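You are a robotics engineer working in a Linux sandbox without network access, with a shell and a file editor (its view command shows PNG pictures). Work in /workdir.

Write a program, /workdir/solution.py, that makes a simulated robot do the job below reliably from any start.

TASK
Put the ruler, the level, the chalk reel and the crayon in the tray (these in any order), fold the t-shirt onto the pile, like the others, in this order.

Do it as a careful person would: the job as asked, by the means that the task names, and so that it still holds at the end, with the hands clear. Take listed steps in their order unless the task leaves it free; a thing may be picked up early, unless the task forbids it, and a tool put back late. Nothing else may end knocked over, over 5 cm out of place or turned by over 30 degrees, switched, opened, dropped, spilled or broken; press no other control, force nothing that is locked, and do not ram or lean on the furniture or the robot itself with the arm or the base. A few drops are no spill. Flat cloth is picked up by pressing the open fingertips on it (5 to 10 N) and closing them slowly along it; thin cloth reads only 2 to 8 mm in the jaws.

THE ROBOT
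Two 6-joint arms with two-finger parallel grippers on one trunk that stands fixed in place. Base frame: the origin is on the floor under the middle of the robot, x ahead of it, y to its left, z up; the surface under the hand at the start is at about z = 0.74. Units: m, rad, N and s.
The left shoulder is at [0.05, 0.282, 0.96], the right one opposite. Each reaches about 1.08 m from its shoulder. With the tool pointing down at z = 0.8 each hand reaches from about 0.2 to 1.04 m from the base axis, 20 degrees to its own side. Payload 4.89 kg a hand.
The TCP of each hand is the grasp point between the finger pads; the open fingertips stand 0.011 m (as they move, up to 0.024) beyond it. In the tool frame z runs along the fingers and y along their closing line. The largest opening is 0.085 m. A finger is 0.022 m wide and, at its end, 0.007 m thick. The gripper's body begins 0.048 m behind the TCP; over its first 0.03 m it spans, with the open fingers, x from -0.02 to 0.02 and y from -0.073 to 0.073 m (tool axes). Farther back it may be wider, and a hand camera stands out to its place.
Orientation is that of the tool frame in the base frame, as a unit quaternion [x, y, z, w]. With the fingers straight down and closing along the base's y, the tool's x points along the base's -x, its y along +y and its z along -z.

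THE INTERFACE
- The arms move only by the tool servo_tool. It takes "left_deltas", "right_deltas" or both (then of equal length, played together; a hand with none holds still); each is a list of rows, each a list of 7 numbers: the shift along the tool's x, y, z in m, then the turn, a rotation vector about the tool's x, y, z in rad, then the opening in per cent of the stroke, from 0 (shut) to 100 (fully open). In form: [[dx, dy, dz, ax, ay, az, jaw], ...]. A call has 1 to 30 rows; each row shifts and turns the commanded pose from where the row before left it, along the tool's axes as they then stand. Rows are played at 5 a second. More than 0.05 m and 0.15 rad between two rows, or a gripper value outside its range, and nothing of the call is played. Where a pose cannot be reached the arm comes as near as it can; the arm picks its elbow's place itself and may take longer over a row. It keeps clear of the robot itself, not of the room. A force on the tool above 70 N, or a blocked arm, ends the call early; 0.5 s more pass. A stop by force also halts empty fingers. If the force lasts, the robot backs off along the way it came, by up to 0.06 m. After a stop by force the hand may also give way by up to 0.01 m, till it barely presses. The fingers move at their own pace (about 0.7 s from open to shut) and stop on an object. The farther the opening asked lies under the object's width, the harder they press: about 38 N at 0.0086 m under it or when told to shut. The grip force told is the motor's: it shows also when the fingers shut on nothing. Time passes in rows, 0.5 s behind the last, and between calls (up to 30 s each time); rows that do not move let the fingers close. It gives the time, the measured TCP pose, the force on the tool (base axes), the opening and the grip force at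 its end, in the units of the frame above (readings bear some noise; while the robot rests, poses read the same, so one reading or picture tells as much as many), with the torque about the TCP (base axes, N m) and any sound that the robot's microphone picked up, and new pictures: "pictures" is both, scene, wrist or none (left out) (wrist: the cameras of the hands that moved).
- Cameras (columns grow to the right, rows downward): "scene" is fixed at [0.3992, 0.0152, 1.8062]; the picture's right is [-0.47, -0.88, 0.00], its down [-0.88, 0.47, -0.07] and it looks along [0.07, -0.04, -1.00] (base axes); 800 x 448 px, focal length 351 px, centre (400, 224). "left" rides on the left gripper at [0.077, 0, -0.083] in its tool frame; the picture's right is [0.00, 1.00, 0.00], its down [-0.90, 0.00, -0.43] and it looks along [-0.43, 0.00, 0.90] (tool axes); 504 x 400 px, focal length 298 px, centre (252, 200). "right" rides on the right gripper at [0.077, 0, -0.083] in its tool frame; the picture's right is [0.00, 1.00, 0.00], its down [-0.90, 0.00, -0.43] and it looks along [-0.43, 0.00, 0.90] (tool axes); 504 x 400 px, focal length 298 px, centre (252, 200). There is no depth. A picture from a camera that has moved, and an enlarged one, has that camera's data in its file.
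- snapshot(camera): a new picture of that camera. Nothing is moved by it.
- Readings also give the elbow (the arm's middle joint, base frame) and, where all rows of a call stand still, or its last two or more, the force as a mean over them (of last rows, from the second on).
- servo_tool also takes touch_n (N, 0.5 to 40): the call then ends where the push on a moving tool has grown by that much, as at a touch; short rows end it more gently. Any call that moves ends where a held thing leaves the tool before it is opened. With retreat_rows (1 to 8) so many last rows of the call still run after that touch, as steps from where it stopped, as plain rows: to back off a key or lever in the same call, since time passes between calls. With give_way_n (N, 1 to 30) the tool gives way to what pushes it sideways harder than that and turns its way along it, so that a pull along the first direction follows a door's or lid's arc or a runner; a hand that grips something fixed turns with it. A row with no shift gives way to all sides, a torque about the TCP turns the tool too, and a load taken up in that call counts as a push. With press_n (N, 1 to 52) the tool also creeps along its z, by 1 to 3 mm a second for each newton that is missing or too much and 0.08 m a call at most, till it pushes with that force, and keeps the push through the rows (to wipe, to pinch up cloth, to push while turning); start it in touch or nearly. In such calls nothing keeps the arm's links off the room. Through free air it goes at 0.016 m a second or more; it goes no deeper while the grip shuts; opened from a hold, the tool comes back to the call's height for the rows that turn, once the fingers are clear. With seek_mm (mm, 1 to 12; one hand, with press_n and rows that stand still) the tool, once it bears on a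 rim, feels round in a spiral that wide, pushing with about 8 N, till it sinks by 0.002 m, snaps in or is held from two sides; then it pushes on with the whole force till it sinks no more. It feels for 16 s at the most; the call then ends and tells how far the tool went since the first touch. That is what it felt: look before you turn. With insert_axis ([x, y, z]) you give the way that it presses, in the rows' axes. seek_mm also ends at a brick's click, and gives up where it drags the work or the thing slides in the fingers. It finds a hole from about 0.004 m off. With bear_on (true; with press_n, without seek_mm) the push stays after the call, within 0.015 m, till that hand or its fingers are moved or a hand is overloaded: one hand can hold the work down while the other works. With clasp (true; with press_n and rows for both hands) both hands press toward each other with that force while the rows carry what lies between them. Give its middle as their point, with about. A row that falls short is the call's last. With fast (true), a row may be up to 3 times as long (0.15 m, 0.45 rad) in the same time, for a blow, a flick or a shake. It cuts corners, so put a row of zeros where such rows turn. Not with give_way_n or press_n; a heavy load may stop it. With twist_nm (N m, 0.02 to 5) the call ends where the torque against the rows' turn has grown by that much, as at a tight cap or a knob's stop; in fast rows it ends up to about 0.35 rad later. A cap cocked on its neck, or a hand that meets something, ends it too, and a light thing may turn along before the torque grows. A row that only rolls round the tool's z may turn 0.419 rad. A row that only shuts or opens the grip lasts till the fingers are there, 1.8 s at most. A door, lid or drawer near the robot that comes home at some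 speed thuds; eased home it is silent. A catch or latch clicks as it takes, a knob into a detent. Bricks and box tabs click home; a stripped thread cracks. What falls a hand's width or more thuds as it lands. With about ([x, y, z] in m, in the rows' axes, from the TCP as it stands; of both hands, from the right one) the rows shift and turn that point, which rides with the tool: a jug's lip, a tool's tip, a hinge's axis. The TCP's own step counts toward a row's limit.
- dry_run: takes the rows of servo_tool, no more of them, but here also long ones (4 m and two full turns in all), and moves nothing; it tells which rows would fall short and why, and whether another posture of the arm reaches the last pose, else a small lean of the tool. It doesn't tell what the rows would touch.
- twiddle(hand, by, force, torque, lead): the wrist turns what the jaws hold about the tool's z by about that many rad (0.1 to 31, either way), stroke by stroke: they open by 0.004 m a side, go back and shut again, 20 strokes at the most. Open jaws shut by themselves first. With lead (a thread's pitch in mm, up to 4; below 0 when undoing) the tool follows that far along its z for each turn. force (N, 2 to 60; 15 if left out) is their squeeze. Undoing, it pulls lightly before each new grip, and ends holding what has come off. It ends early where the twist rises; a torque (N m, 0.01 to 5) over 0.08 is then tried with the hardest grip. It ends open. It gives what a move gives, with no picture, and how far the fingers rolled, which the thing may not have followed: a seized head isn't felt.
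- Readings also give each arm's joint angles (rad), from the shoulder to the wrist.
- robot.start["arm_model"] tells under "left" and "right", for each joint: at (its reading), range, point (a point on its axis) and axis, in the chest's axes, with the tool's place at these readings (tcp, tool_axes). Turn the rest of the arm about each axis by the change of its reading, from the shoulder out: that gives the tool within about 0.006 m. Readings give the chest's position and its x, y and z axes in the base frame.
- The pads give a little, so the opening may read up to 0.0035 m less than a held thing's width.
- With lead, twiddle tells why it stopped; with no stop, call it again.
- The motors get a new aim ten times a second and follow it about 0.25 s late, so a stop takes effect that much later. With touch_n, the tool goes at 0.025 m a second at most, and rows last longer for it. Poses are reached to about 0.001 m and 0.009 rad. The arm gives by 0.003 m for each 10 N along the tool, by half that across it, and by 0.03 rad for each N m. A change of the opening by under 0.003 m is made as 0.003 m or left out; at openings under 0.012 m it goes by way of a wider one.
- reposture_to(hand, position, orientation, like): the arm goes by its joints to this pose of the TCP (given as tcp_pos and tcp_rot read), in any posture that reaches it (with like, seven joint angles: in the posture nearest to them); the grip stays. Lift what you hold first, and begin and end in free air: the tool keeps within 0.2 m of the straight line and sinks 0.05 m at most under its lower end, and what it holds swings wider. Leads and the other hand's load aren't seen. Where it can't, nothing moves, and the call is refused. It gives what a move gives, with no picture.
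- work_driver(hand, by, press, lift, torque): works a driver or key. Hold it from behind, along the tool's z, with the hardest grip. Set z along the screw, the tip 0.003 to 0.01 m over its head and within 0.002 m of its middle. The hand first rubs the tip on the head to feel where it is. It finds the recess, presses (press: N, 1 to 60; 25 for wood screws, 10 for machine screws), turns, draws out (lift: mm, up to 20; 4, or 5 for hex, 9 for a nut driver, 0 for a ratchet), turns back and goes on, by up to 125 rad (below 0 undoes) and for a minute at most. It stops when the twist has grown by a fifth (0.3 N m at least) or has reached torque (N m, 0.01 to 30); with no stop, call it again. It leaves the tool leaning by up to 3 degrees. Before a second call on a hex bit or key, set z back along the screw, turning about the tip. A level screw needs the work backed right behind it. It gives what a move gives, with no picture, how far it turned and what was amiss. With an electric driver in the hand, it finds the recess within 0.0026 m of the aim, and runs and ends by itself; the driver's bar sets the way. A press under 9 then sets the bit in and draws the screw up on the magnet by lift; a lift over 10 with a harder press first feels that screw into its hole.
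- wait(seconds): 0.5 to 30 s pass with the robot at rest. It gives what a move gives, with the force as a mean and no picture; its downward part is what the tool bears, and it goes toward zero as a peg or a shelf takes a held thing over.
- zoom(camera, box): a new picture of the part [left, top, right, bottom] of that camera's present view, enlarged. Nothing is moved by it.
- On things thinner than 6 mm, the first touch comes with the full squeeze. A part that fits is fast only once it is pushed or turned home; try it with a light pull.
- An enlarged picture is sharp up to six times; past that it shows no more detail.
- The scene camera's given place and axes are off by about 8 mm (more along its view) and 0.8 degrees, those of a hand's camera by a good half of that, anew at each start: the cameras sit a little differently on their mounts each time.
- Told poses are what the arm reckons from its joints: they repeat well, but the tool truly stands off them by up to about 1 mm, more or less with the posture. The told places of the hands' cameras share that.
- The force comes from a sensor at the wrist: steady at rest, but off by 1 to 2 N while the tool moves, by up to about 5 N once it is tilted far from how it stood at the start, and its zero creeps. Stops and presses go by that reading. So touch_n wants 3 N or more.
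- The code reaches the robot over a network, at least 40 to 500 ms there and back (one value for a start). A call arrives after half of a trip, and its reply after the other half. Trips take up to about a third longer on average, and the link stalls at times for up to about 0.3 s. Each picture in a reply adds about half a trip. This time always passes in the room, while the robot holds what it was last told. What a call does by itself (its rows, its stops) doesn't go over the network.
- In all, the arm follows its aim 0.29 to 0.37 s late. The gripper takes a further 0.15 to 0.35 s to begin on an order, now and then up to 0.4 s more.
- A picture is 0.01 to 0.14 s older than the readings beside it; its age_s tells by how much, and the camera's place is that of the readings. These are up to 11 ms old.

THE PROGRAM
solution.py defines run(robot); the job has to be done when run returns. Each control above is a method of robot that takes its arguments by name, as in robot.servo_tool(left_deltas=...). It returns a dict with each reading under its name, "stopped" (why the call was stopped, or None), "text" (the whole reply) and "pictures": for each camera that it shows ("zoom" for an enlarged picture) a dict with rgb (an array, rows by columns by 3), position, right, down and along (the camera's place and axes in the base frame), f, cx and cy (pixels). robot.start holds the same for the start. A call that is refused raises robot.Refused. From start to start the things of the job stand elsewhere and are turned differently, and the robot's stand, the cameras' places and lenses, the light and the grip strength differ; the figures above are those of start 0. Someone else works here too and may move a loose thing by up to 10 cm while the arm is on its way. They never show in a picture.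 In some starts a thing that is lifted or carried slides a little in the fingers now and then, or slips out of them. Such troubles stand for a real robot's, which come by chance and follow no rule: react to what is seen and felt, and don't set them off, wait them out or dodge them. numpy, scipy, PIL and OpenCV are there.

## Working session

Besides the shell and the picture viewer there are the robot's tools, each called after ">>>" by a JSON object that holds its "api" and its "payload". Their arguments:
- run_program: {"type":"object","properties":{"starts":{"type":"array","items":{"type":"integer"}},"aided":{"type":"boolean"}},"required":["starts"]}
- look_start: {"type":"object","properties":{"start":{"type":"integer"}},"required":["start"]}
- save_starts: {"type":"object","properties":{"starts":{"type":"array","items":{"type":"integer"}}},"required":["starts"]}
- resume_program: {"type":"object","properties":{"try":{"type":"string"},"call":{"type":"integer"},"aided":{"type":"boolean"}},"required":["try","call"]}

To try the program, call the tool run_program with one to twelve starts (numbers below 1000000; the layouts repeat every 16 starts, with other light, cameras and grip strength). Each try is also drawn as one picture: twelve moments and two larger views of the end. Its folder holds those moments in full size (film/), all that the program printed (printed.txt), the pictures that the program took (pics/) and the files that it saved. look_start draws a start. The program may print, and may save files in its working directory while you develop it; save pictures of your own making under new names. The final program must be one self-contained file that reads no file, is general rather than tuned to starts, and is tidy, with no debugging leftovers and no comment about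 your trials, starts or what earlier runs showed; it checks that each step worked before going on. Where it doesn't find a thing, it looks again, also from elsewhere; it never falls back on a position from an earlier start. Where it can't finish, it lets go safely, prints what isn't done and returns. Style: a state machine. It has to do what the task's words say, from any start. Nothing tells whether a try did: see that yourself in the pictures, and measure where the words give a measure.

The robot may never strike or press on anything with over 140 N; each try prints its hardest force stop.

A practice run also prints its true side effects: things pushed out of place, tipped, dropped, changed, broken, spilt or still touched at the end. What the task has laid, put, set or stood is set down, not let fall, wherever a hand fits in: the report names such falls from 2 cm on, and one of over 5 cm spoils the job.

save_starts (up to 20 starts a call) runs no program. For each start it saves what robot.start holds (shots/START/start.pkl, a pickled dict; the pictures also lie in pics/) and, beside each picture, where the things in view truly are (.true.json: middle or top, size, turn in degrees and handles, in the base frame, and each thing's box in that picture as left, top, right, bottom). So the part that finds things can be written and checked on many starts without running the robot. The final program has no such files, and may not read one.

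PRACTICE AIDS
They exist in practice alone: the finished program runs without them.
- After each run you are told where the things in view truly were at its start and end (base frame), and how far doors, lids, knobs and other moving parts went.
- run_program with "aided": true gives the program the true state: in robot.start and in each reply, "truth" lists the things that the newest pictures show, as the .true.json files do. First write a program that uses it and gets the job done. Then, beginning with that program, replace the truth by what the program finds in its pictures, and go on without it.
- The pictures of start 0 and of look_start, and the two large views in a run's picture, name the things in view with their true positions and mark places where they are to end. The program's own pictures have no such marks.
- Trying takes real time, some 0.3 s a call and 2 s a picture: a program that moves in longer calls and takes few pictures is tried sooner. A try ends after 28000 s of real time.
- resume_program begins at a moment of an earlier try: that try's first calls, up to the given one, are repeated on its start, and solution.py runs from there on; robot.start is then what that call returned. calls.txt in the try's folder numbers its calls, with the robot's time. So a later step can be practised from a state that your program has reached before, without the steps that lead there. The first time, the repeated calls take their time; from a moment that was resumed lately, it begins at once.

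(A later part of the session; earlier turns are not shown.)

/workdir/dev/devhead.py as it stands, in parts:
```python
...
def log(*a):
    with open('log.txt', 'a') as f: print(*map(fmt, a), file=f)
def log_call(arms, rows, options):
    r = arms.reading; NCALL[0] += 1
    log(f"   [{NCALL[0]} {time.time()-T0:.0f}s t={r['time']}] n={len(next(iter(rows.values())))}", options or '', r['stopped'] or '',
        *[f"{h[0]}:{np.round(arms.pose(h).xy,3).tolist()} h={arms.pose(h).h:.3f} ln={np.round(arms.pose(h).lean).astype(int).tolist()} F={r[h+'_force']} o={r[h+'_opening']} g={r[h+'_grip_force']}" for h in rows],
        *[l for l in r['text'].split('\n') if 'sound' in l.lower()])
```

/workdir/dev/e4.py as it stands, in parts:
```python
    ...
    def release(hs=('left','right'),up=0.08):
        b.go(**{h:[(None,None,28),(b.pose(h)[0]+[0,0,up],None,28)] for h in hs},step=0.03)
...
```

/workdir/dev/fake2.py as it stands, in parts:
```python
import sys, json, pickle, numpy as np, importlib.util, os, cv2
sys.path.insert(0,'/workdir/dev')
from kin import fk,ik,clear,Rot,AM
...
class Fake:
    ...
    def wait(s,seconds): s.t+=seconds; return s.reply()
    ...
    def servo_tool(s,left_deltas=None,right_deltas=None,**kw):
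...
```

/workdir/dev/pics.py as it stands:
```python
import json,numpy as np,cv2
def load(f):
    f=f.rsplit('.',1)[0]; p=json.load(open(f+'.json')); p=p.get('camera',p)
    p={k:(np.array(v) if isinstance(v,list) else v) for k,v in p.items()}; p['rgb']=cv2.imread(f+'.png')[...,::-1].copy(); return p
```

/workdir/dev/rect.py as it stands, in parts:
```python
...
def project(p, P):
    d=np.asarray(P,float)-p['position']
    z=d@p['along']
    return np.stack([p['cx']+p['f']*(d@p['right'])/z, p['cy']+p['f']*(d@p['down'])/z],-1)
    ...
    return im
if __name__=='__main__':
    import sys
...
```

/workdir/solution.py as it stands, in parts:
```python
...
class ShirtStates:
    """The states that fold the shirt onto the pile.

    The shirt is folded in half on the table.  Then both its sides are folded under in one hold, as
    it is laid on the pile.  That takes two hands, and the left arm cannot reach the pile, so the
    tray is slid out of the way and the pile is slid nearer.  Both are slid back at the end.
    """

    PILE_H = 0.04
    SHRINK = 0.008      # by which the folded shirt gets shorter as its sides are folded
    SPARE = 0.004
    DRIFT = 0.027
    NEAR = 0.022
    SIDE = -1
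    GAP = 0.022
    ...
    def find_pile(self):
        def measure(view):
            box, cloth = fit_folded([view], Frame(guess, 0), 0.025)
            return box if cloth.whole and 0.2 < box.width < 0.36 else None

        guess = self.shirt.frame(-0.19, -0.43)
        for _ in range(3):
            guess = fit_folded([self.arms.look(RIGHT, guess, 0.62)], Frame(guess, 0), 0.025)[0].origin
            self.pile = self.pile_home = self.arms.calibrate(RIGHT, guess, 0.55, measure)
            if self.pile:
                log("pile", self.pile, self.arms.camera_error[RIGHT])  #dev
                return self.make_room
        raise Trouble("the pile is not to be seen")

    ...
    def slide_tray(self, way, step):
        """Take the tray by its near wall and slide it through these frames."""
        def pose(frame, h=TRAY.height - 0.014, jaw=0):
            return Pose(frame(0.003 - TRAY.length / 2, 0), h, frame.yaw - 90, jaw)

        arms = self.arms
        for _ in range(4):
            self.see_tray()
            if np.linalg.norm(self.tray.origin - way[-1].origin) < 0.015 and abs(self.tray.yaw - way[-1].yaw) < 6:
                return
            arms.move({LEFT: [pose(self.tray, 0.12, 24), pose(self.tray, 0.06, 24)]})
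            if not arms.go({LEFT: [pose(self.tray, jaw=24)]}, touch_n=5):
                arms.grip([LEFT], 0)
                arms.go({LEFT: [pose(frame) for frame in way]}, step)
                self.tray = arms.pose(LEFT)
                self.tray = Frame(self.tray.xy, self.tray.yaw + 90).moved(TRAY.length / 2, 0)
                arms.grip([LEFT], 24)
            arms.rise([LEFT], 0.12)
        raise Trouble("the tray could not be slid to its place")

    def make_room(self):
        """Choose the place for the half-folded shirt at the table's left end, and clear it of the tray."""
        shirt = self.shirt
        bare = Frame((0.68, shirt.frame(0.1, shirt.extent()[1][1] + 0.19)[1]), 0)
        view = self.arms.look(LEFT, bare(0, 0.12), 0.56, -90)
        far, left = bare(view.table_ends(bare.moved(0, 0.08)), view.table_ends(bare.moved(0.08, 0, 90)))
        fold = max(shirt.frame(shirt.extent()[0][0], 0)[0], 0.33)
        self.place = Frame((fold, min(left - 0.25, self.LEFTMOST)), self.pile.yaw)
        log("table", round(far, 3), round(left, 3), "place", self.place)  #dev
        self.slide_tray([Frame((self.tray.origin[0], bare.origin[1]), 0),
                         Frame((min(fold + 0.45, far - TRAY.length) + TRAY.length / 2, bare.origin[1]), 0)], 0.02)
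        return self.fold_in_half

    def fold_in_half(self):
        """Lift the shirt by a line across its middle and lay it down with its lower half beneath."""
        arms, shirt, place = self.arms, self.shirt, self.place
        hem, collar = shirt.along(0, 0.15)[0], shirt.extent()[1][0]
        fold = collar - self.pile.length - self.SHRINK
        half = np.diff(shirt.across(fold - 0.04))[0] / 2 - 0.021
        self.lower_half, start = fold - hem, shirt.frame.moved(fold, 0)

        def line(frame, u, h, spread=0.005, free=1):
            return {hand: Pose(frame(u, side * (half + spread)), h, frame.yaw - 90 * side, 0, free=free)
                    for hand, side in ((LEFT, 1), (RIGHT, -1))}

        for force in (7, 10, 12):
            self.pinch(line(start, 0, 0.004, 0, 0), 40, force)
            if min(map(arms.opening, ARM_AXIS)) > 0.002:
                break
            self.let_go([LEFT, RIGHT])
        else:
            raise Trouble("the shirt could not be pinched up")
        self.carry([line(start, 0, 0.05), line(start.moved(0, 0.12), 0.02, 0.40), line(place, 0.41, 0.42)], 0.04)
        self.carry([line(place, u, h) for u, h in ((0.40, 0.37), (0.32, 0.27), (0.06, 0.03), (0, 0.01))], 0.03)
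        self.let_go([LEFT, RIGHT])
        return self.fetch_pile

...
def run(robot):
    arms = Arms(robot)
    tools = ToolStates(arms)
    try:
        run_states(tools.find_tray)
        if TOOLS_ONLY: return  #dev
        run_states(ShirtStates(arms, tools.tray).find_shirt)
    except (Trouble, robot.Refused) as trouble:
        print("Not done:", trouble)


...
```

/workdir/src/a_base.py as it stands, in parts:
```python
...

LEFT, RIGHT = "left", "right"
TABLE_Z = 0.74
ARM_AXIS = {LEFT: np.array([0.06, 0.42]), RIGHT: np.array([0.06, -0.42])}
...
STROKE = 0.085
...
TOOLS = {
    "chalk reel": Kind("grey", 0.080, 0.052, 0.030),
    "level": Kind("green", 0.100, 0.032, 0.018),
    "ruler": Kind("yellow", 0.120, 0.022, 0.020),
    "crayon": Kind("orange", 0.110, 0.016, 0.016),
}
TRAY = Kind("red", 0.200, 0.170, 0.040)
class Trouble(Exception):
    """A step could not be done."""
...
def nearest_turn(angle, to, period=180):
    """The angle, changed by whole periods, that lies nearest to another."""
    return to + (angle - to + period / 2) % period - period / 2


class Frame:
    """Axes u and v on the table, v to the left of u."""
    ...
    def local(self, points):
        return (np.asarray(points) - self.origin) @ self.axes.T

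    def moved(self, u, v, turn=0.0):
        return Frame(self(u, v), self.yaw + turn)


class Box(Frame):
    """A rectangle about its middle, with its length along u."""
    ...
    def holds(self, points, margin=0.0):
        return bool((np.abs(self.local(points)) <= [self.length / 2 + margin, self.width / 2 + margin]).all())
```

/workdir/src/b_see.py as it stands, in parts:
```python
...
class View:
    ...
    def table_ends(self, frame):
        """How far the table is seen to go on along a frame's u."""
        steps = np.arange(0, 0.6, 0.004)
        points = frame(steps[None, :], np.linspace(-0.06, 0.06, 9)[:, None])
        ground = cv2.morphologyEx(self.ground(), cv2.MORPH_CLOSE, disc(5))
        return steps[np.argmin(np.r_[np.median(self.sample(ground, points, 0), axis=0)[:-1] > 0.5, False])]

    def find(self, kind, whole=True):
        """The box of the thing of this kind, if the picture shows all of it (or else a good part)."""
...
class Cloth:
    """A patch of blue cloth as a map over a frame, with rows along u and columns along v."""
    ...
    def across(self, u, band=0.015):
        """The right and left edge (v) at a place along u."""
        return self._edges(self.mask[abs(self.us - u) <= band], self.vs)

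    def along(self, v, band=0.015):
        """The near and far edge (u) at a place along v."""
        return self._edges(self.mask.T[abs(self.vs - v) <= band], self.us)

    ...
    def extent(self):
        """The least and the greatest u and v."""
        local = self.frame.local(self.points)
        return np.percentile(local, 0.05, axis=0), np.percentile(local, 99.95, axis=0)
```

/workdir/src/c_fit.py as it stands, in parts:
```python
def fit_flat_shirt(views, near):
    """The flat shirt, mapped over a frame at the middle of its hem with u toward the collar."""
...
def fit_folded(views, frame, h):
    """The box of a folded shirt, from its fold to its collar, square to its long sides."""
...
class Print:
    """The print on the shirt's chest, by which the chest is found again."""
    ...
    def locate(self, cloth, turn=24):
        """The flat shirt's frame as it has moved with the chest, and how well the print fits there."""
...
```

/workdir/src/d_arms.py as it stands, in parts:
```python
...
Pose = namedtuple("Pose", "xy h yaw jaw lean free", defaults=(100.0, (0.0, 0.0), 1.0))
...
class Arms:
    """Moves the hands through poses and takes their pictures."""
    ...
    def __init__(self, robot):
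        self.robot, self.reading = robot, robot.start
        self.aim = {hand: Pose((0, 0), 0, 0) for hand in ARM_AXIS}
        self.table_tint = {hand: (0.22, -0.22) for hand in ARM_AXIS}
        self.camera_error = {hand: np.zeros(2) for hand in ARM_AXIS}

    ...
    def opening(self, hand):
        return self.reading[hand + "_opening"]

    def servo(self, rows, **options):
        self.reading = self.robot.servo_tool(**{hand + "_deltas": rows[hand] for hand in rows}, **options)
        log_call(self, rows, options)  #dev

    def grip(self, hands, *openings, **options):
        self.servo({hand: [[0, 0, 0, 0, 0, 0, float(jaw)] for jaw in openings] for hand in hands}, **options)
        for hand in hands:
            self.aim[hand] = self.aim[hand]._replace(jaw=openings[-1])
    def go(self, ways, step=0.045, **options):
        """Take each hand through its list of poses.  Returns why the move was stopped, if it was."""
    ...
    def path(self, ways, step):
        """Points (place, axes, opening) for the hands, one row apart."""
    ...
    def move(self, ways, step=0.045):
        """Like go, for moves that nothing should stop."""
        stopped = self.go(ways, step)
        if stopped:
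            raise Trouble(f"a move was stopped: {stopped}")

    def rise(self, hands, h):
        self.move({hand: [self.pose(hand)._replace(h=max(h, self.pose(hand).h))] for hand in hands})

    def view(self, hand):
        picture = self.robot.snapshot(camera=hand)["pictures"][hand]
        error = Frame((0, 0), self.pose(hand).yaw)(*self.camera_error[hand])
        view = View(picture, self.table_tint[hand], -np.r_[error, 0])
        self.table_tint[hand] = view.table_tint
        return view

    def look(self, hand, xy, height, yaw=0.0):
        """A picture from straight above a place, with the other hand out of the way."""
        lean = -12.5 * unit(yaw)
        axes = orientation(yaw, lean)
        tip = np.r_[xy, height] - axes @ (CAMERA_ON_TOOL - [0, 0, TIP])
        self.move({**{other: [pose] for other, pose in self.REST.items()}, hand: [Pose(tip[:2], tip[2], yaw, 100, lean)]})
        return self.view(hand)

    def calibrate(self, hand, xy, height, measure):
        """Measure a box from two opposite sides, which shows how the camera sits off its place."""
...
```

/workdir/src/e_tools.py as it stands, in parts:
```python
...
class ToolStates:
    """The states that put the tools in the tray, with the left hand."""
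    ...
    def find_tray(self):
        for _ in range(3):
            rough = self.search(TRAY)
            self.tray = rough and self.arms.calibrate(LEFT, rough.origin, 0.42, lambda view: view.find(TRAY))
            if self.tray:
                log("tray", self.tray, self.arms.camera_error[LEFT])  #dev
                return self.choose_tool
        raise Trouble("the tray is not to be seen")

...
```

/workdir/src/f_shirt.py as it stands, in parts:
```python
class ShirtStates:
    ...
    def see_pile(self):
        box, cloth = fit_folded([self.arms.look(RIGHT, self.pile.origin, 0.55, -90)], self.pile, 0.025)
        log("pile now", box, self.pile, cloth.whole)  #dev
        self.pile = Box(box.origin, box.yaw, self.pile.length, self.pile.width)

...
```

View /workdir/v/a.png

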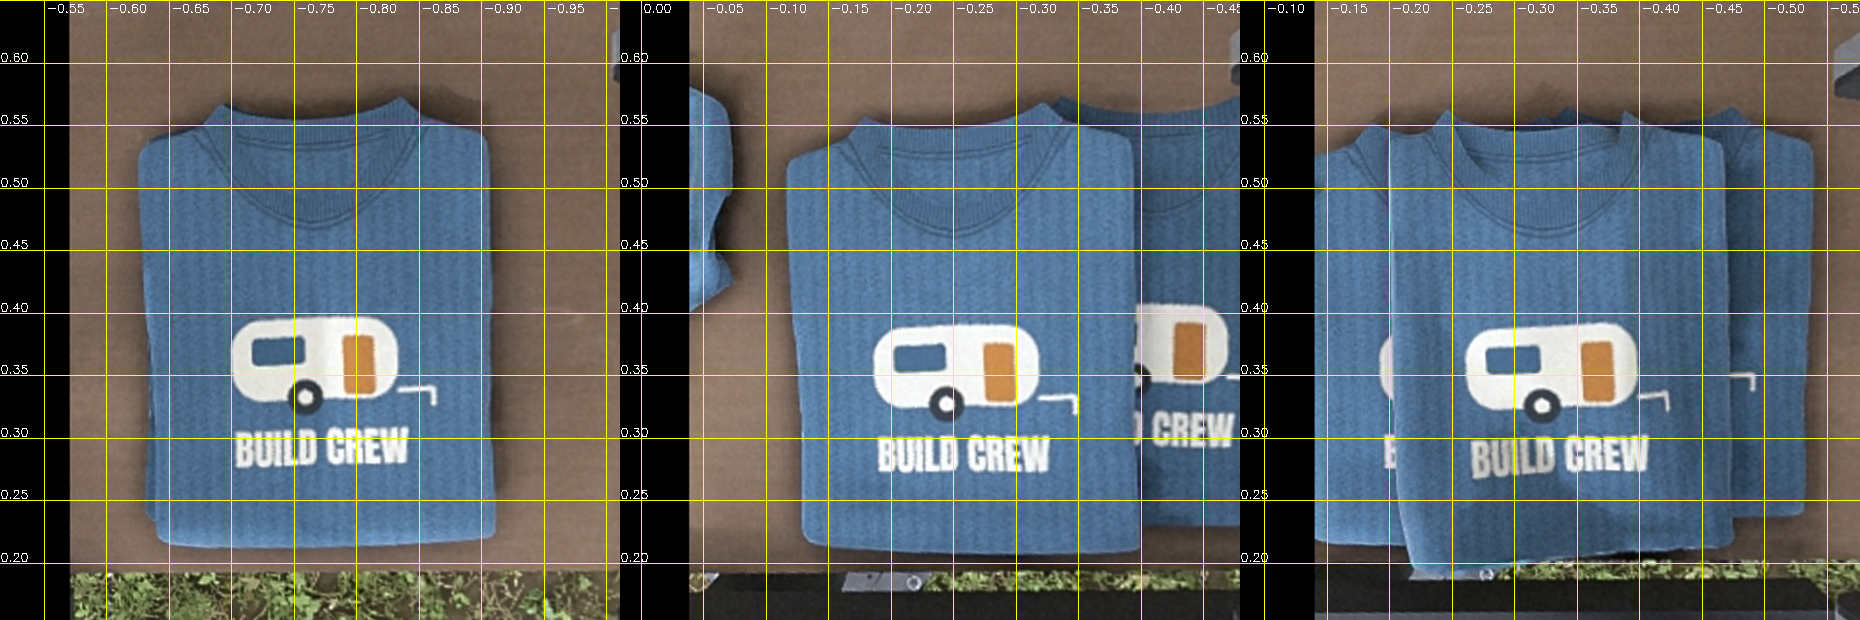

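```bash
cd /workdir; cat > dev/packet.py <<'EOF'
"""packet.py RUN [index] : rectified top views of the packet on the pile, in the frame of the pile that the program aimed at"""
import sys,glob,re; sys.path.insert(0,'/workdir/dev')
import numpy as np, cv2
from pics import load
from rect import project
def fr(s):
    m=re.match(r'<([-\d.]+),([-\d.]+) ([-\d.]+)d',s); return np.array([float(m[1]),float(m[2])]),float(m[3])
def rectf(p,o,yaw,z,res=0.001,hu=0.23,hv=0.2):
    us=np.arange(hu,-hu,-res); vs=np.arange(hv,-hv,-res); U,V=np.meshgrid(us,vs,indexing='ij'); c,s=np.cos(np.radians(yaw)),np.sin(np.radians(yaw))
    uv=project(p,np.stack([o[0]+c*U-s*V,o[1]+s*U+c*V,np.full_like(U,z)],-1)).astype(np.float32)-0.5
    im=cv2.remap(p['rgb'],uv[...,0],uv[...,1],cv2.INTER_CUBIC)
    im=np.clip((im.astype(float)-30)*1.5,0,255).astype(np.uint8)
    for u in (-0.178,0.178): r=int((hu-u)/res); im[r,::4]=(255,255,0)
    for v in (-0.14,0,0.14): k=int((hv-v)/res); im[::4,k]=(255,255,0)
    return im
if __name__=='__main__':
    ims=[]
    for d in sorted(glob.glob(f'/workdir/runs/{sys.argv[1]}*')):
        L=open(d+'/log.txt').read().split('\n'); on=[i for i,l in enumerate(L) if l.startswith('on pile')]
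        if not on: continue
        o,yaw=fr([l for l in L[:on[0]] if l.startswith('pile now')][-1][9:])
        err=np.array(eval([l for l in L if l.startswith('pile <')][0].split('> ')[1]))
        f=sorted(glob.glob(d+'/pics/*_right.png'))[int(sys.argv[2]) if len(sys.argv)>2 else -1]; p=load(f)
        p['position']=p['position']-np.r_[err[1],-err[0],0]
        im=rectf(p,o,yaw,0.792); cv2.putText(im,d.split('_')[-1],(4,14),0,0.5,(255,255,255)); ims.append(im)
    while len(ims)%4: ims.append(0*ims[0])
    cv2.imwrite('/workdir/v/a.png',np.vstack([np.hstack(ims[i:i+4]) for i in range(0,len(ims),4)])[...,::-1])
EOF
python3 dev/packet.py 012
```

```text
(no output)
```

View /workdir/v/a.png

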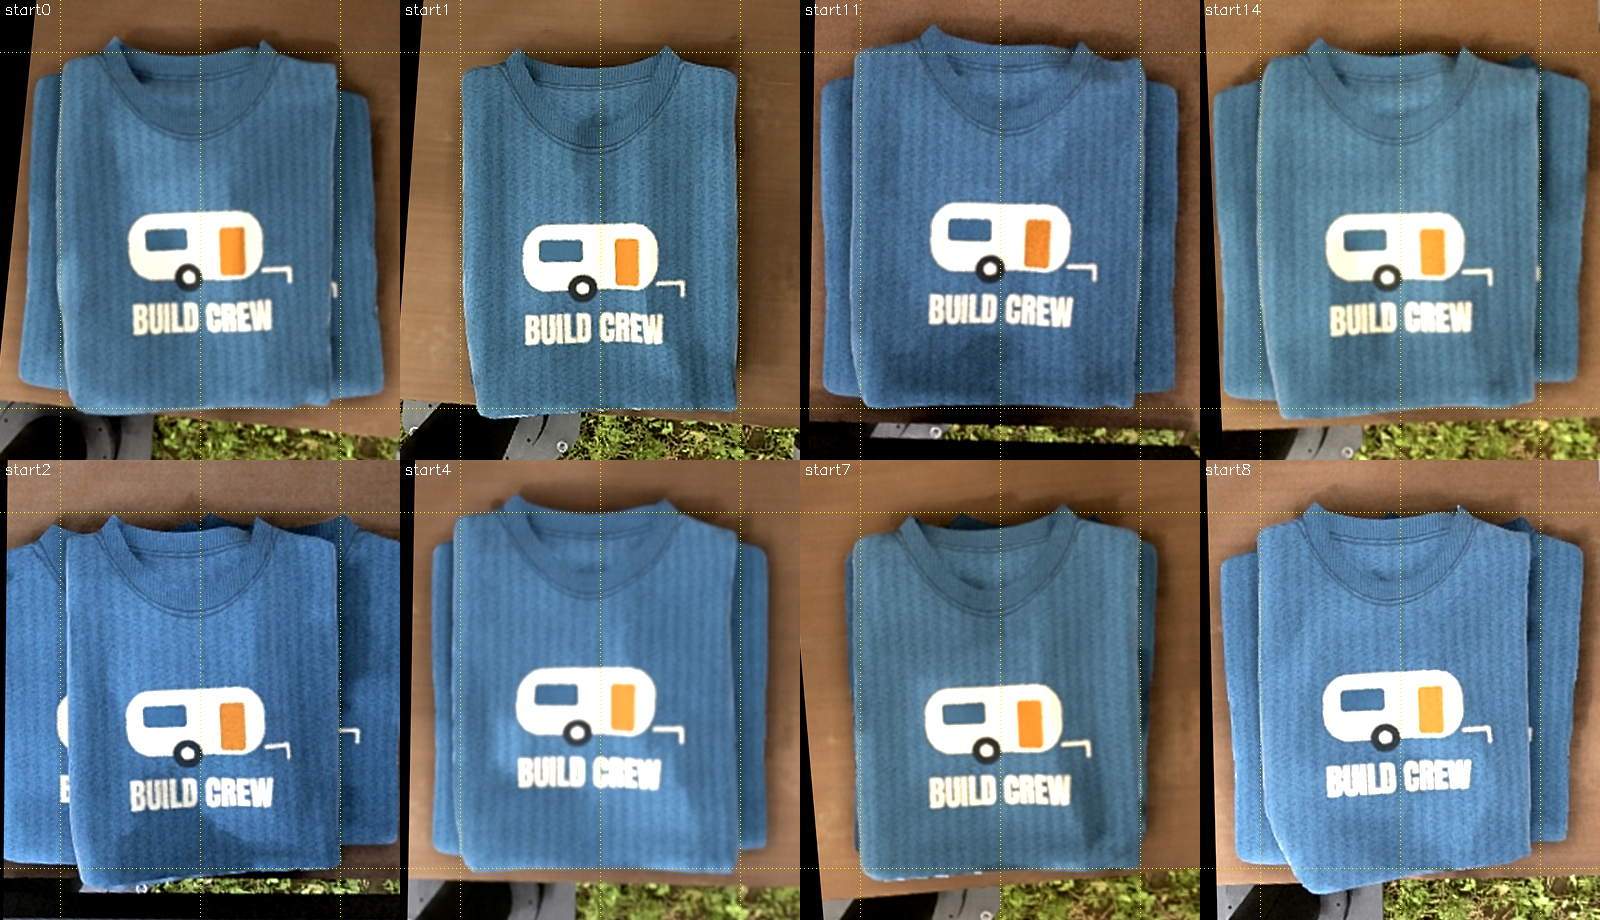

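```bash
cd /workdir; cp -r src old/src_012; cat > src/f_shirt.py <<'EOF'
class ShirtStates:
    """The states that fold the shirt onto the pile.

    The shirt is folded in half on the table.  Then both its sides are folded under in one hold, as
    it is laid on the pile.  That takes two hands, and the left arm cannot reach the pile, so the
    tray is slid out of the way and the pile is slid nearer.  Both are slid back at the end.
    """

    PILE_H, FOLDED_H = 0.04, 0.02
    SHRINK = 0.004      # by which the half-folded shirt gets shorter as its sides are folded
    BEND = 0.010        # the cloth that the bend of a side's fold takes up
    DRIFT = 0.027       # by which the cloth that is laid follows the hands
    GAP = 0.025         # between the pile and the half-folded shirt
    LEFTMOST = 0.24     # the y up to which the half-folded shirt's middle suits both arms
    GOOD_FIT = 0.7
    MOST_TRIES = 3

    def __init__(self, arms, tools):
        self.arms, self.tools = arms, tools
        self.shirt = self.print = self.place = self.chest = None
        self.tray = self.pile = self.pile_home = self.pile_print = None
        self.collar = self.fold = self.lower_half = self.twist = 0.0
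        self.pile_h = self.PILE_H
        self.tries = {"half": 0, "sides": 0}
        self.undone = {"the t-shirt is not folded neatly on the pile": True}

    def count_try(self, step):
        self.tries[step] += 1
        if self.tries[step] > self.MOST_TRIES:
            raise Trouble("the shirt could not be folded")

    # ---- handling cloth

    def pinch(self, poses, jaw, force, least):
        """Pinch up the cloth at a pose for each hand.  Tells whether each holds at least so much."""
        arms = self.arms
        arms.move({hand: [pose._replace(h=pose.h + 0.08, jaw=jaw), pose._replace(jaw=jaw)] for hand, pose in poses.items()})
        arms.grip(poses, *[jaw] * 5, press_n=force)
        arms.grip(poses, *np.linspace(jaw, 16, 4)[1:], 0, 0, press_n=force)
        if all(least[hand] < arms.opening(hand) < 0.02 for hand in poses):
            return True
        self.let_go()
        return False

    def let_go(self):
        self.arms.grip(HANDS, 28)
        self.arms.move({hand: [self.arms.pose(hand)._replace(h=self.arms.pose(hand).h + 0.08)] for hand in HANDS}, 0.03)

    def carry(self, step, *legs):
        """Take the cloth through pairs of poses, leg by leg.  Should a hand lose it, it is set down."""
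        for leg in legs:
            stopped = self.arms.go({hand: [line[hand] for line in leg] for hand in HANDS}, step)
            if stopped or min(map(self.arms.opening, HANDS)) < 0.0006:
                self.arms.release()
                return False
        return True

    # ---- moving the tray and the pile

    def see_tray(self):
        for height in (0.42, 0.52, 0.6):
            view = self.arms.look(LEFT, self.tray.origin, height, -90)
            whole = view.find(TRAY)
            box = whole or view.find(TRAY, whole=False)
            if box:
                self.tray = Frame(box.origin, nearest_turn(box.yaw, self.tray.yaw))
            if whole:
                log("tray", self.tray)  #dev
                return
        raise Trouble("the tray is not to be seen")

    def slide_tray(self, way, step):
        """Take the tray by its near wall and slide it through these frames."""
        def pose(frame, h=TRAY.height - 0.014, jaw=0):
            return Pose(frame(0.003 - TRAY.length / 2, 0), h, frame.yaw - 90, jaw)

        arms = self.arms
        for _ in range(4):
            self.see_tray()
            if np.linalg.norm(self.tray.origin - way[-1].origin) < 0.015 and abs(self.tray.yaw - way[-1].yaw) < 6:
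                return
            arms.move({LEFT: [pose(self.tray, 0.12, 24), pose(self.tray, 0.06, 24)]})
            if not arms.go({LEFT: [pose(self.tray, jaw=24)]}, touch_n=5):
                arms.grip([LEFT], 0)
                arms.go({LEFT: [pose(frame) for frame in way]}, step)
                self.tray = Frame(arms.pose(LEFT).xy, arms.pose(LEFT).yaw + 90).moved(TRAY.length / 2, 0)
                arms.grip([LEFT], 24)
            arms.rise([LEFT], 0.12)
        raise Trouble("the tray could not be slid to its place")

    def see_pile(self):
        """Find the pile again by the print on its top, and return the picture."""
        for shift in (0, 0.12, -0.12):
            guess = self.pile.moved(0, shift)
            view = self.arms.look(RIGHT, guess.origin, 0.55, -90)
            frame, fit = self.pile_print.locate(Cloth([view], guess, self.pile_h, (0.3, 0.3), guess.origin))
            log("pile now", frame, round(fit, 2), self.pile)  #dev
            if fit > self.GOOD_FIT:
                self.pile = Box(frame.origin, frame.yaw, self.pile.length, self.pile.width)
                return view
        raise Trouble("the pile is not to be seen")

    def slide_pile(self, goal):
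        """Push the pile sideways to a frame, with the right hand's open fingers upright against its edge."""
        def pose(frame, v, h=-0.008):
            frame = frame.moved(0, 0, -self.twist)
            return Pose(frame(0, side * v), h, frame.yaw - 90)

        arms, touching = self.arms, self.pile.width / 2 + 0.008
        view = self.see_pile()
        for _ in range(4):
            way = self.pile.local(goal.origin)[1]
            if abs(way) < 0.016:
                return view
            side, outline = -np.sign(way), Cloth([view], self.pile, 0.025, (0.3, 0.3), self.pile.origin)
            clear = 0.028 + max((side * outline.across(u)).max() for u in (-0.05, 0.05))
            arms.move({RIGHT: [pose(self.pile, clear, 0.13), pose(self.pile, clear, 0.06)]})
            pushed = not arms.go({RIGHT: [pose(self.pile, clear)]}, touch_n=6)
            if pushed:
                arms.go({RIGHT: [pose(self.pile, touching + 0.005)]}, 0.008)
                arms.go({RIGHT: [pose(goal, touching)]}, 0.025)
                reached = Frame(arms.pose(RIGHT).xy, goal.yaw).moved(0, -side * touching)
                self.pile = Box(reached.origin, reached.yaw, self.pile.length, self.pile.width)
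                arms.go({RIGHT: [pose(reached, touching + 0.025)]}, 0.025)
            arms.rise([RIGHT], 0.13)
            view = self.see_pile()
            if pushed and abs(way) > 0.1:
                self.twist = np.clip(self.twist + self.pile.yaw - goal.yaw, -5, 5)
        raise Trouble("the pile could not be slid to its place")

    # ---- states

    def find_shirt(self):
        views = [self.arms.look(RIGHT, (0.42, -0.3), 0.6), self.arms.look(RIGHT, (0.70, -0.3), 0.52)]
        shirt = fit_flat_shirt(views, (0.65, -0.3))
        for places in ((-0.2, 0.1), (-0.05,)):
            if not shirt.whole:
                views += [self.arms.look(RIGHT, shirt.frame(u, 0), 0.55) for u in places]
                shirt = fit_flat_shirt(views, shirt.frame.origin)
        log("shirt", shirt.frame, shirt.whole, np.round(shirt.extent(), 3))  #dev
        if self.shirt and len(shirt.points) < 0.85 * len(self.shirt.points):
            raise Trouble("the shirt no longer lies flat")
        self.shirt, self.print, self.collar = shirt, Print(shirt), shirt.extent()[1][0]
        return self.fold_in_half if self.place else self.find_pile

    def find_pile(self):
        def measure(view):
            box, cloth = fit_folded([view], Frame(guess, 0), 0.025)
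            return box if cloth.whole and 0.2 < box.width < 0.36 else None

        guess = self.shirt.frame(-0.19, -0.43)
        for _ in range(3):
            guess = fit_folded([self.arms.look(RIGHT, guess, 0.62)], Frame(guess, 0), 0.025)[0].origin
            self.pile = self.pile_home = self.arms.calibrate(RIGHT, guess, 0.55, measure)
            if self.pile:
                log("pile", self.pile, self.arms.camera_error[RIGHT])  #dev
                self.pile_print = Print(Cloth([self.arms.view(RIGHT)], self.pile, self.pile_h, (0.3, 0.3), guess))
                return self.make_room
        raise Trouble("the pile is not to be seen")

    def make_room(self):
        """Choose the place for the half-folded shirt at the table's left end, and clear it of the tray."""
        shirt = self.shirt
        bare = Frame((0.68, shirt.frame(0.1, shirt.extent()[1][1] + 0.19)[1]), 0)
        view = self.arms.look(LEFT, bare(0, 0.12), 0.56, -90)
        far, left = bare(view.table_ends(bare.moved(0, 0.08)), view.table_ends(bare.moved(0.08, 0, 90)))
        fold = max(shirt.frame(shirt.extent()[0][0], 0)[0], 0.33)
        self.place = Frame((fold, min(left - 0.25, self.LEFTMOST)), self.pile.yaw)
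        log("table", round(far, 3), round(left, 3), "place", self.place)  #dev
        self.tray = self.tools.tray
        self.undone["the tray is not back in its place"] = True
        self.slide_tray([Frame((self.tray.origin[0], bare.origin[1]), 0),
                         Frame((min(fold + 0.45, far - TRAY.length) + TRAY.length / 2, bare.origin[1]), 0)], 0.02)
        return self.fold_in_half

    def fold_in_half(self):
        """Lift the shirt by a line across its middle and lay it down with its lower half beneath."""
        def line(frame, u, h, spread=0.005, free=1):
            return {hand: Pose(frame(u, side * (half + spread)), h, frame.yaw - 90 * side, 0, free=free)
                    for hand, side in ((LEFT, 1), (RIGHT, -1))}

        self.count_try("half")
        shirt, place = self.shirt, self.place
        fold = self.collar - self.pile.length - self.SHRINK
        half = np.diff(shirt.across(fold - 0.04))[0] / 2 - 0.021
        self.lower_half, start = fold - shirt.along(0, 0.15)[0], shirt.frame.moved(fold, 0)
        if not any(self.pinch(line(start, 0, 0.004, 0, 0), 40, force, dict.fromkeys(HANDS, least))
                   for force, least in ((8, 0.003), (10, 0.002), (10, 0.001))):
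            return self.find_shirt
        if not self.carry(0.04, [line(start, 0, 0.05), line(start.moved(0, 0.12), 0.02, 0.40)], [line(place, 0.41, 0.42)]):
            return self.find_shirt
        if self.carry(0.03, [line(place, 0.40, 0.37), line(place, 0.32, 0.27)], [line(place, 0.06, 0.03), line(place, 0, 0.01)]):
            self.let_go()
        return self.check_half

    def check_half(self):
        middle = self.place.moved(0.18, 0)
        view = self.arms.look(LEFT, middle(0, -0.04), 0.62)
        self.chest, fit = self.print.locate(Cloth([view], middle, 0.008, (0.3, 0.2)))
        half = Cloth([view], self.chest, 0.008, (0.46, 0.39), middle.origin)
        folds = [half.along(v)[0] for v in np.linspace(-0.14, 0.14, 7)]
        log("half", self.chest, round(fit, 2), [np.round(half.along(v), 3) for v in (-0.22, -0.14, 0, 0.14, 0.22)], np.round(half.extent(), 3))  #dev
        self.fold = np.median(folds)
        if fit < self.GOOD_FIT or np.ptp(folds) > 0.05 or abs(self.collar - self.fold - self.pile.length) > 0.05:
            raise Trouble("the shirt does not lie smooth and square after its first fold")
        self.sleeve_y = half.points[:, 1].min()
        return self.fetch_pile

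    def fetch_pile(self):
        self.undone["the pile is not back in its place"] = True
        self.slide_pile(Frame((self.pile.origin[0], self.sleeve_y - self.GAP - self.pile.width / 2), self.pile.yaw))
        return self.fold_sides

    def fold_sides(self):
        """Lift the shirt by the line of its right fold, lay its left side on the pile, and the rest back over that."""
        def line(frame, v, h, spread=0.001, free=1.4):
            return {LEFT: Pose(frame(far + spread, v), h, frame.yaw - 180, 0, free=free),
                    RIGHT: Pose(frame(near - spread, v), h, frame.yaw, 0, free=free)}

        self.count_try("sides")
        pile, start = self.pile, self.chest.moved(self.fold, 0)
        width, edge, under = pile.width + self.BEND, 0.004 - pile.width / 2, 0.006
        if pile.holds(start(pile.length / 2, edge), 0.05):
            edge, under = edge + 0.012, self.PILE_H + self.FOLDED_H
        near = 0.022
        for far, least in ((self.lower_half - 0.038, 0.0045), (self.lower_half - 0.05, 0.004), (self.lower_half - 0.062, 0.002)):
            if self.pinch(line(start, edge, under, 0, 0), 60, 10, {LEFT: least, RIGHT: least - 0.001}):
                break
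        else:
            return self.check_fold
        hang, top = self.shirt.extent()[1][1] - edge, self.PILE_H
        goal = pile.moved((self.fold - self.collar + self.SHRINK) / 2, self.DRIFT)
        tip = 1.5 * width - hang
        if (self.carry(0.04, [line(start, edge, under + 0.045), line(start, edge + (0.10 if under > 0.01 else -0.10), under + hang - 0.045)],
                       [line(goal, tip - 0.02, top + hang + 0.015)])
                and self.carry(0.03, [line(goal, tip, top + hang - 0.025), line(goal, width / 2, top + width - 0.01)],
                               [line(goal, 0, top + 0.17), line(goal, -width / 2, top + 0.02)])):
            self.let_go()
        return self.check_fold

    def lies_neatly(self, view):
        """Whether the shirt lies smooth on the pile, with its collar in the middle and nothing sticking out."""
        pile = self.pile
        cloth = Cloth([view], pile, self.PILE_H + self.FOLDED_H / 2, (0.34, 0.34), pile.origin)
        chest, fit = self.print.locate(cloth)
        off = pile.local(chest(self.collar, 0)) - (pile.length / 2, 0)
        log("on pile", "collar off", off, "turn", round(chest.yaw - pile.yaw, 1), "fit", round(fit, 2), "extent", np.round(cloth.extent(), 3))  #dev
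        return fit > self.GOOD_FIT and abs(off).max() < 0.025 and abs(chest.yaw - pile.yaw) < 7 and pile.holds(cloth.points, 0.03)

    def check_fold(self):
        view = self.arms.look(RIGHT, self.pile.origin, 0.55, -90)
        top = self.PILE_H + self.FOLDED_H
        if self.lies_neatly(view) and not (FORCE_REDO and self.tries["sides"] == 1):  #dev
            pass  #dev
        if (self.lies_neatly(view)
                and not (FORCE_REDO and self.tries["sides"] == 1)  #dev
                ):
            self.pile_h, self.pile_print = top, Print(Cloth([view], self.pile, top, (0.3, 0.3), self.pile.origin))
            return self.return_tray
        for frame, h in ((self.place.moved(0.18, 0), 0.008), (self.pile, top)):
            view = self.arms.look(LEFT if h < top else RIGHT, frame.origin, 0.55, -90)
            try:
                chest, fit = self.print.locate(Cloth([view], frame, h, (0.3, 0.3), frame.origin))
            except Trouble:
                continue
            if fit > self.GOOD_FIT:
                self.chest = chest
                return self.fold_sides
        raise Trouble("the shirt lies crumpled")

    def return_tray(self):
        self.slide_tray([self.tools.tray], 0.004)
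        self.undone["the tray is not back in its place"] = False
        return self.return_pile

    def return_pile(self):
        view = self.slide_pile(self.pile_home)
        self.undone["the pile is not back in its place"] = False
        self.undone["the t-shirt is not folded neatly on the pile"] = not self.lies_neatly(view)
        for v, lean, yaw in ((0.27, -35, -90), (-0.27, 35, 90)):  #dev
            self.arms.move({RIGHT: [Pose(self.pile(0, v), 0.25, yaw, 100, (0, lean)), Pose(self.pile(0, v), 0.10, yaw, 100, (0, lean))]}); self.arms.view(RIGHT); self.arms.rise([RIGHT], 0.25)  #dev
        return None


def run(robot):
    arms = Arms(robot)
    tools = ToolStates(arms)
    shirt = ShirtStates(arms, tools)
    try:
        for state in (tools.find_tray, shirt.find_shirt):
            while state:
                log("==", state.__name__)  #dev
                state = state()
            if TOOLS_ONLY: return  #dev
    except (Trouble, robot.Refused) as trouble:
        print("Stopped:", trouble)
        arms.release()
    undone = [f"the {name} is not in the tray" for name in TOOLS if name not in tools.stowed]
    undone += [text for text, holds in shirt.undone.items() if holds]
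    print("Not done: " + "; ".join(undone) if undone else "Done.")
EOF
python3 - <<'EOF'
import re
p='/workdir/src/f_shirt.py'; s=open(p).read()
s=s.replace('''        if self.lies_neatly(view) and not (FORCE_REDO and self.tries["sides"] == 1):  #dev
            pass  #dev
        if (self.lies_neatly(view)
                and not (FORCE_REDO and self.tries["sides"] == 1)  #dev
                ):
''','''        if self.lies_neatly(view):
''')
open(p,'w').write(s)
p='/workdir/src/a_base.py'; s=open(p).read()
s=s.replace('LEFT, RIGHT = "left", "right"','HANDS = LEFT, RIGHT = "left", "right"')
open(p,'w').write(s)
p='/workdir/src/d_arms.py'; s=open(p).read()
s=s.replace('''        self.reading = self.robot.servo_tool(**{hand + "_deltas": rows[hand] for hand in rows}, **options)
        log_call(self, rows, options)  #dev

    def grip(self, hands, *openings, **options):
        self.servo({hand: [[0, 0, 0, 0, 0, 0, float(jaw)] for jaw in openings] for hand in hands}, **options)
''','''        """Play rows, and tell whether the call was taken.  A refused call may still have moved the arms."""
        try:
            self.reading = self.robot.servo_tool(**{hand + "_deltas": rows[hand] for hand in rows}, **options)
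            log_call(self, rows, options)  #dev
            return True
        except self.robot.Refused:
            import traceback; log("REFUSED", traceback.format_exc()[-200:])  #dev
            self.reading = self.robot.wait(seconds=0.5)
            log_call(self, rows, options)  #dev
            return False

    def grip(self, hands, *openings, **options):
        rows = [[0, 0, 0, 0, 0, 0, float(jaw)] for jaw in openings]
        if not self.servo(dict.fromkeys(hands, rows), **options):
            self.servo(dict.fromkeys(hands, rows[-1:]), **options)
''')
s=s.replace('''    def view(self, hand):
''','''    def release(self):
        """Set down whatever the hands hold, and raise them clear."""
        shut = [hand for hand in HANDS if self.aim[hand].jaw == 0]
        if shut:
            self.go({hand: [self.pose(hand)._replace(h=min(0.06, self.pose(hand).h))] for hand in shut}, 0.03)
            self.go({hand: [self.pose(hand)._replace(h=0.006)] for hand in shut}, touch_n=4)
            self.grip(shut, min(100, 100 * (max(map(self.opening, shut)) + 0.02) / STROKE))
        self.go({hand: [self.pose(hand)._replace(h=max(0.15, self.pose(hand).h))] for hand in HANDS}, 0.03)

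    def view(self, hand):
''')
s=s.replace("for hand in ARM_AXIS}","for hand in HANDS}")
open(p,'w').write(s)
EOF
cat dev/fake2.py
```

```text
import sys, json, pickle, numpy as np, importlib.util, os, cv2
sys.path.insert(0,'/workdir/dev')
from kin import fk,ik,clear,Rot,AM
def rot(a): a=np.radians(a); return np.array([[np.cos(a),-np.sin(a)],[np.sin(a),np.cos(a)]])
SH=np.array([[0,.248],[.43,.248],[.405,.29],[.53,.37],[.64,.22],[.675,.13],[.693,.08],[.678,0]]); SH=np.r_[SH,SH[-2::-1]*[1,-1]]
class Layer:
    def __init__(s,c,yaw,polys,h): s.c=np.array(c[:2],float); s.yaw=yaw; s.polys=polys; s.h=h; s.crop=None
    def loc(s,p): return (p-s.c)@rot(s.yaw)
def rect(l,w,c=(0,0)): return np.array([[1,1],[1,-1],[-1,-1],[-1,1]])*[l/2,w/2]+c
BLUE=(66,105,145); WH=(220,215,205)
def shirtpolys(du=0): return [(SH+[du,0],BLUE),(rect(.065,.14,(.47+du,.01)),WH),(rect(.02,.03,(.48+du,.04)),BLUE),(rect(.028,.15,(.405+du,0)),WH),(rect(.008,.04,(.45+du,-.08)),WH)]
class Fake:
    class Refused(Exception): pass
    def __init__(s,n,verbose=True):
        s.maxlean=0; s.start=pickle.load(open(f'/workdir/shots/{n}/start.pkl','rb')); T={}
        for c in('scene','left','right'):
            for t in json.load(open(f'/workdir/shots/{n}/pics/000_{c}.true.json'))['things']:
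                if 'centre' in t: T[t['name']]=t
        s.q={h:np.array(s.start[h+'_joint angles']) for h in('left','right')}; s.t=0; s.n=0; s.v=verbose
        s.cmd={h:fk(h,s.q[h]) for h in s.q}; s.jaw={h:100 for h in s.q}; s.open={h:0.085 for h in s.q}; s.held={}
        o=np.array(T['blue t-shirt']['own_corners'])[:2,:2].mean(0); s.o=o; L=s.L={}
        L['pile']=Layer(o+[0.174,-0.4255],1,shirtpolys(-0.515),0.025); L['pile'].crop=(-0.178,9,-.14,.14)
        L['shirt']=Layer(o,3,shirtpolys(),0.003); s.stage=0; s.home=L['pile'].c.copy()
        L['tray']=Layer(T['tray']['centre'],T['tray']['yaw'],[(rect(.17,.2),(200,60,50))],0.04)
        for k,col,w in(('ruler',(210,175,50),.024),('level',(45,140,65),.032),('chalk reel',(140,142,146),.052),('crayon',(215,100,35),.016)):
            L[k]=Layer(T[k]['centre'],T[k]['yaw'],[(rect(T[k]['size'][0],w),col)],0.012); L[k].w=w
    def reply(s):
        r=dict(s.start); r['time']=round(s.t,1); r['stopped']=None; r['text']=''
        for h in s.q:
            p,R=s.cmd[h]; r[h+'_tcp_pos']=list(np.round(p,4)); r[h+'_tcp_rot']=list(Rot.from_matrix(R).as_quat()); r[h+'_joint angles']=list(s.q[h])
            r[h+'_opening']=round(s.open[h],4); r[h+'_grip_force']=30. if s.jaw[h]==0 else 0.
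        return r
    def snapshot(s,camera):
        p,R=s.cmd[camera]; pos=p+R@[0.077,0,-0.083]; a=np.arcsin(0.431)
        pic=dict(position=pos,right=R@[0,1,0],down=R@[-np.cos(a),0,-np.sin(a)],along=R@[-np.sin(a),0,np.cos(a)],f=297.6,cx=252.,cy=200.)
        X,Y=np.meshgrid(np.arange(504)+.5-252,np.arange(400)+.5-200); ray=X[...,None]/297.6*pic['right']+Y[...,None]/297.6*pic['down']+pic['along']
        im=np.empty((400,504,3),np.uint8); im[:]=(200,195,185); W=pos[:2]+ray[...,:2]*((0.74-pos[2])/np.minimum(ray[...,2:],-1e-3))-s.o; im[(W[...,0]>-.03)&(W[...,0]<.76)&(abs(W[...,1])<.82)]=(128,102,82)
        for k,l in s.L.items():
            P=l.loc(pos[:2]+ray[...,:2]*((0.74+l.h-pos[2])/np.minimum(ray[...,2:],-1e-3))); tex=np.zeros((1600,1600,4),np.uint8)
            for poly,col in l.polys: cv2.fillPoly(tex,[np.int32(poly*1000+800)],(*col,255))
            o=cv2.remap(tex,np.float32(P[...,0]*1000+800),np.float32(P[...,1]*1000+800),cv2.INTER_NEAREST); m=o[...,3]>0
            if l.crop: m&=(P[...,0]>l.crop[0])&(P[...,0]<l.crop[1])&(P[...,1]>l.crop[2])&(P[...,1]<l.crop[3])
            im[m]=o[m][:,:3]
        pic['rgb']=im; r=s.reply(); r['pictures']={camera:pic}; s.t+=0.2; return r
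    def wait(s,seconds): s.t+=seconds; return s.reply()
    def tip(s,h): p,R=s.cmd[h]; return p+0.024*R[:,2]
    def yaw(s,h): x=-s.cmd[h][1][:,0]; return np.degrees(np.arctan2(x[1],x[0]))
    def events(s,D,kw,old):
        for h in D:
            t=s.tip(h)
            if s.jaw[h]==0 and old[h]>0:
                s.open[h]=0.0
                if 'press_n' in kw: s.held[h]=('shirt',s.L['shirt'].loc(t[:2])); s.open[h]=0.0035 if s.stage==0 else 0.007
                for k in('ruler','level','chalk reel','crayon'):
                    if np.linalg.norm(s.L[k].c-t[:2])<0.02 and t[2]<0.76: s.held[h]=(k,s.L[k].yaw-s.yaw(h)); s.open[h]=s.L[k].w-0.002
                if np.linalg.norm(s.L['tray'].c-t[:2])<0.11 and 0.76<t[2]<0.775: s.held[h]=('tray',(s.yaw(h),t[:2])); s.open[h]=0.003
            elif s.jaw[h]>0: s.open[h]=s.jaw[h]*0.00085
        rel=[h for h in D if h in s.held and s.jaw[h]>0]
        if rel and s.held[rel[0]][0]=='shirt':
            l=s.L['shirt']; m=np.array([s.held[h][1] for h in rel]); w=np.array([s.tip(h)[:2] for h in rel])
            if len(rel)==2: l.yaw=np.degrees(np.arctan2(*(w[0]-w[1])[::-1])-np.arctan2(*(m[0]-m[1])[::-1])); l.yaw=(l.yaw+180)%360-180
            l.c=w.mean(0)-rot(l.yaw)@m.mean(0)
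            if s.stage==0: l.crop=(m[0,0],9,-9,9); l.h=0.008
            else: l.crop=(l.crop[0],9,-0.14,0.14); l.h=0.052; l.c+=[0,0.027*np.sign(m[0,1])]
            s.stage+=1
        for h in rel:
            k,d=s.held.pop(h)
            if k=='tray':
                for j in('tray','ruler','level','chalk reel','crayon'):
                    a=s.yaw(h)-d[0]; s.L[j].c=s.tip(h)[:2]+rot(a)@(s.L[j].c-d[1]); s.L[j].yaw+=a
            elif k!='shirt': s.L[k].c=s.tip(h)[:2]; s.L[k].yaw=s.yaw(h)+d
        t=s.tip('right'); P=s.L['pile']; u,v=P.loc(t[:2])
        if t[2]<0.745 and abs(u)<0.15 and abs(v)<0.146 and s.jaw['right']==100:
            d=rot(P.yaw)@[0,v-np.sign(v)*0.146]; P.c+=d
            if s.stage>1: s.L['shirt'].c+=d
    def servo_tool(s,left_deltas=None,right_deltas=None,**kw):
        D={h:d for h,d in(('left',left_deltas),('right',right_deltas)) if d}; n=len(next(iter(D.values()))); s.n+=1
        assert n<=30; wc=(9,); we=(0,); lim=(9,); json.dumps(D)
        for i in range(n):
            old=dict(s.jaw)
            for h in D:
                r=np.array(D[h][i]); k=3 if kw.get('fast') else 1; assert np.linalg.norm(r[:3])<=0.05*k and (np.linalg.norm(r[3:6])<=0.15*k or not r[:5].any()) and 0<=r[6]<=100,r
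                p,R=s.cmd[h]; p=p+R@r[:3]; R=R@Rot.from_rotvec(r[3:6]).as_matrix(); s.cmd[h]=(p,R); s.jaw[h]=r[6]
                s.q[h],e=ik(h,p,R,s.q[h],it=20); we=max(we,(round(float(e),3),h,i,np.round(p,2).tolist()))
                rg=np.array(AM[h]['range']); m=np.minimum(s.q[h]-rg[:,0],rg[:,1]-s.q[h]); m[2]=9; m[3]=min(2.83-s.q[h][3],s.q[h][3]-0.2)
                lim=min(lim,(round(float(m.min()),2),h,int(m.argmin()),i,np.round(p,2).tolist()))
            s.events(D,kw,old); s.maxlean=max(s.maxlean,round(np.degrees(np.arccos(min(1,-s.cmd["left"][1][2,2])))))
            if i%3==0 or i==n-1: wc=min(wc,clear(s.q['left'],s.q['right'])+(i,))
        s.t+=n*0.2+0.8
        if s.v and (wc[0]<0.09 or we[0]>0.002 or lim[0]<0.07):
            st=[l for l in open('log.txt') if l.startswith('==')][-1].strip()
            print('  !!',st,'call',s.n,wc if wc[0]<0.09 else '', ('err',we) if we[0]>0.002 else '',('lim',lim) if lim[0]<0.07 else '')
        return s.reply()
if __name__=='__main__':
    for n in sys.argv[1:]:
        os.makedirs(f'/tmp/fake/start{n}',exist_ok=True); os.chdir(f'/tmp/fake/start{n}'); open('log.txt','w').close()
        spec=importlib.util.spec_from_file_location('sol','/workdir/solution.py'); m=importlib.util.module_from_spec(spec); spec.loader.exec_module(m)
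        print('start',n); f=Fake(int(n)%16); m.run(f); L=f.L
        print('  time',round(f.t),'calls',f.n,'lean',f.maxlean,'pile off',np.round(L['pile'].c-f.home,3),'shirt',np.round(L['pile'].loc(L['shirt'].c+rot(L['shirt'].yaw)@[0.515,0]),3),[l.strip() for l in open('log.txt') if l.startswith('table')],flush=True)
```

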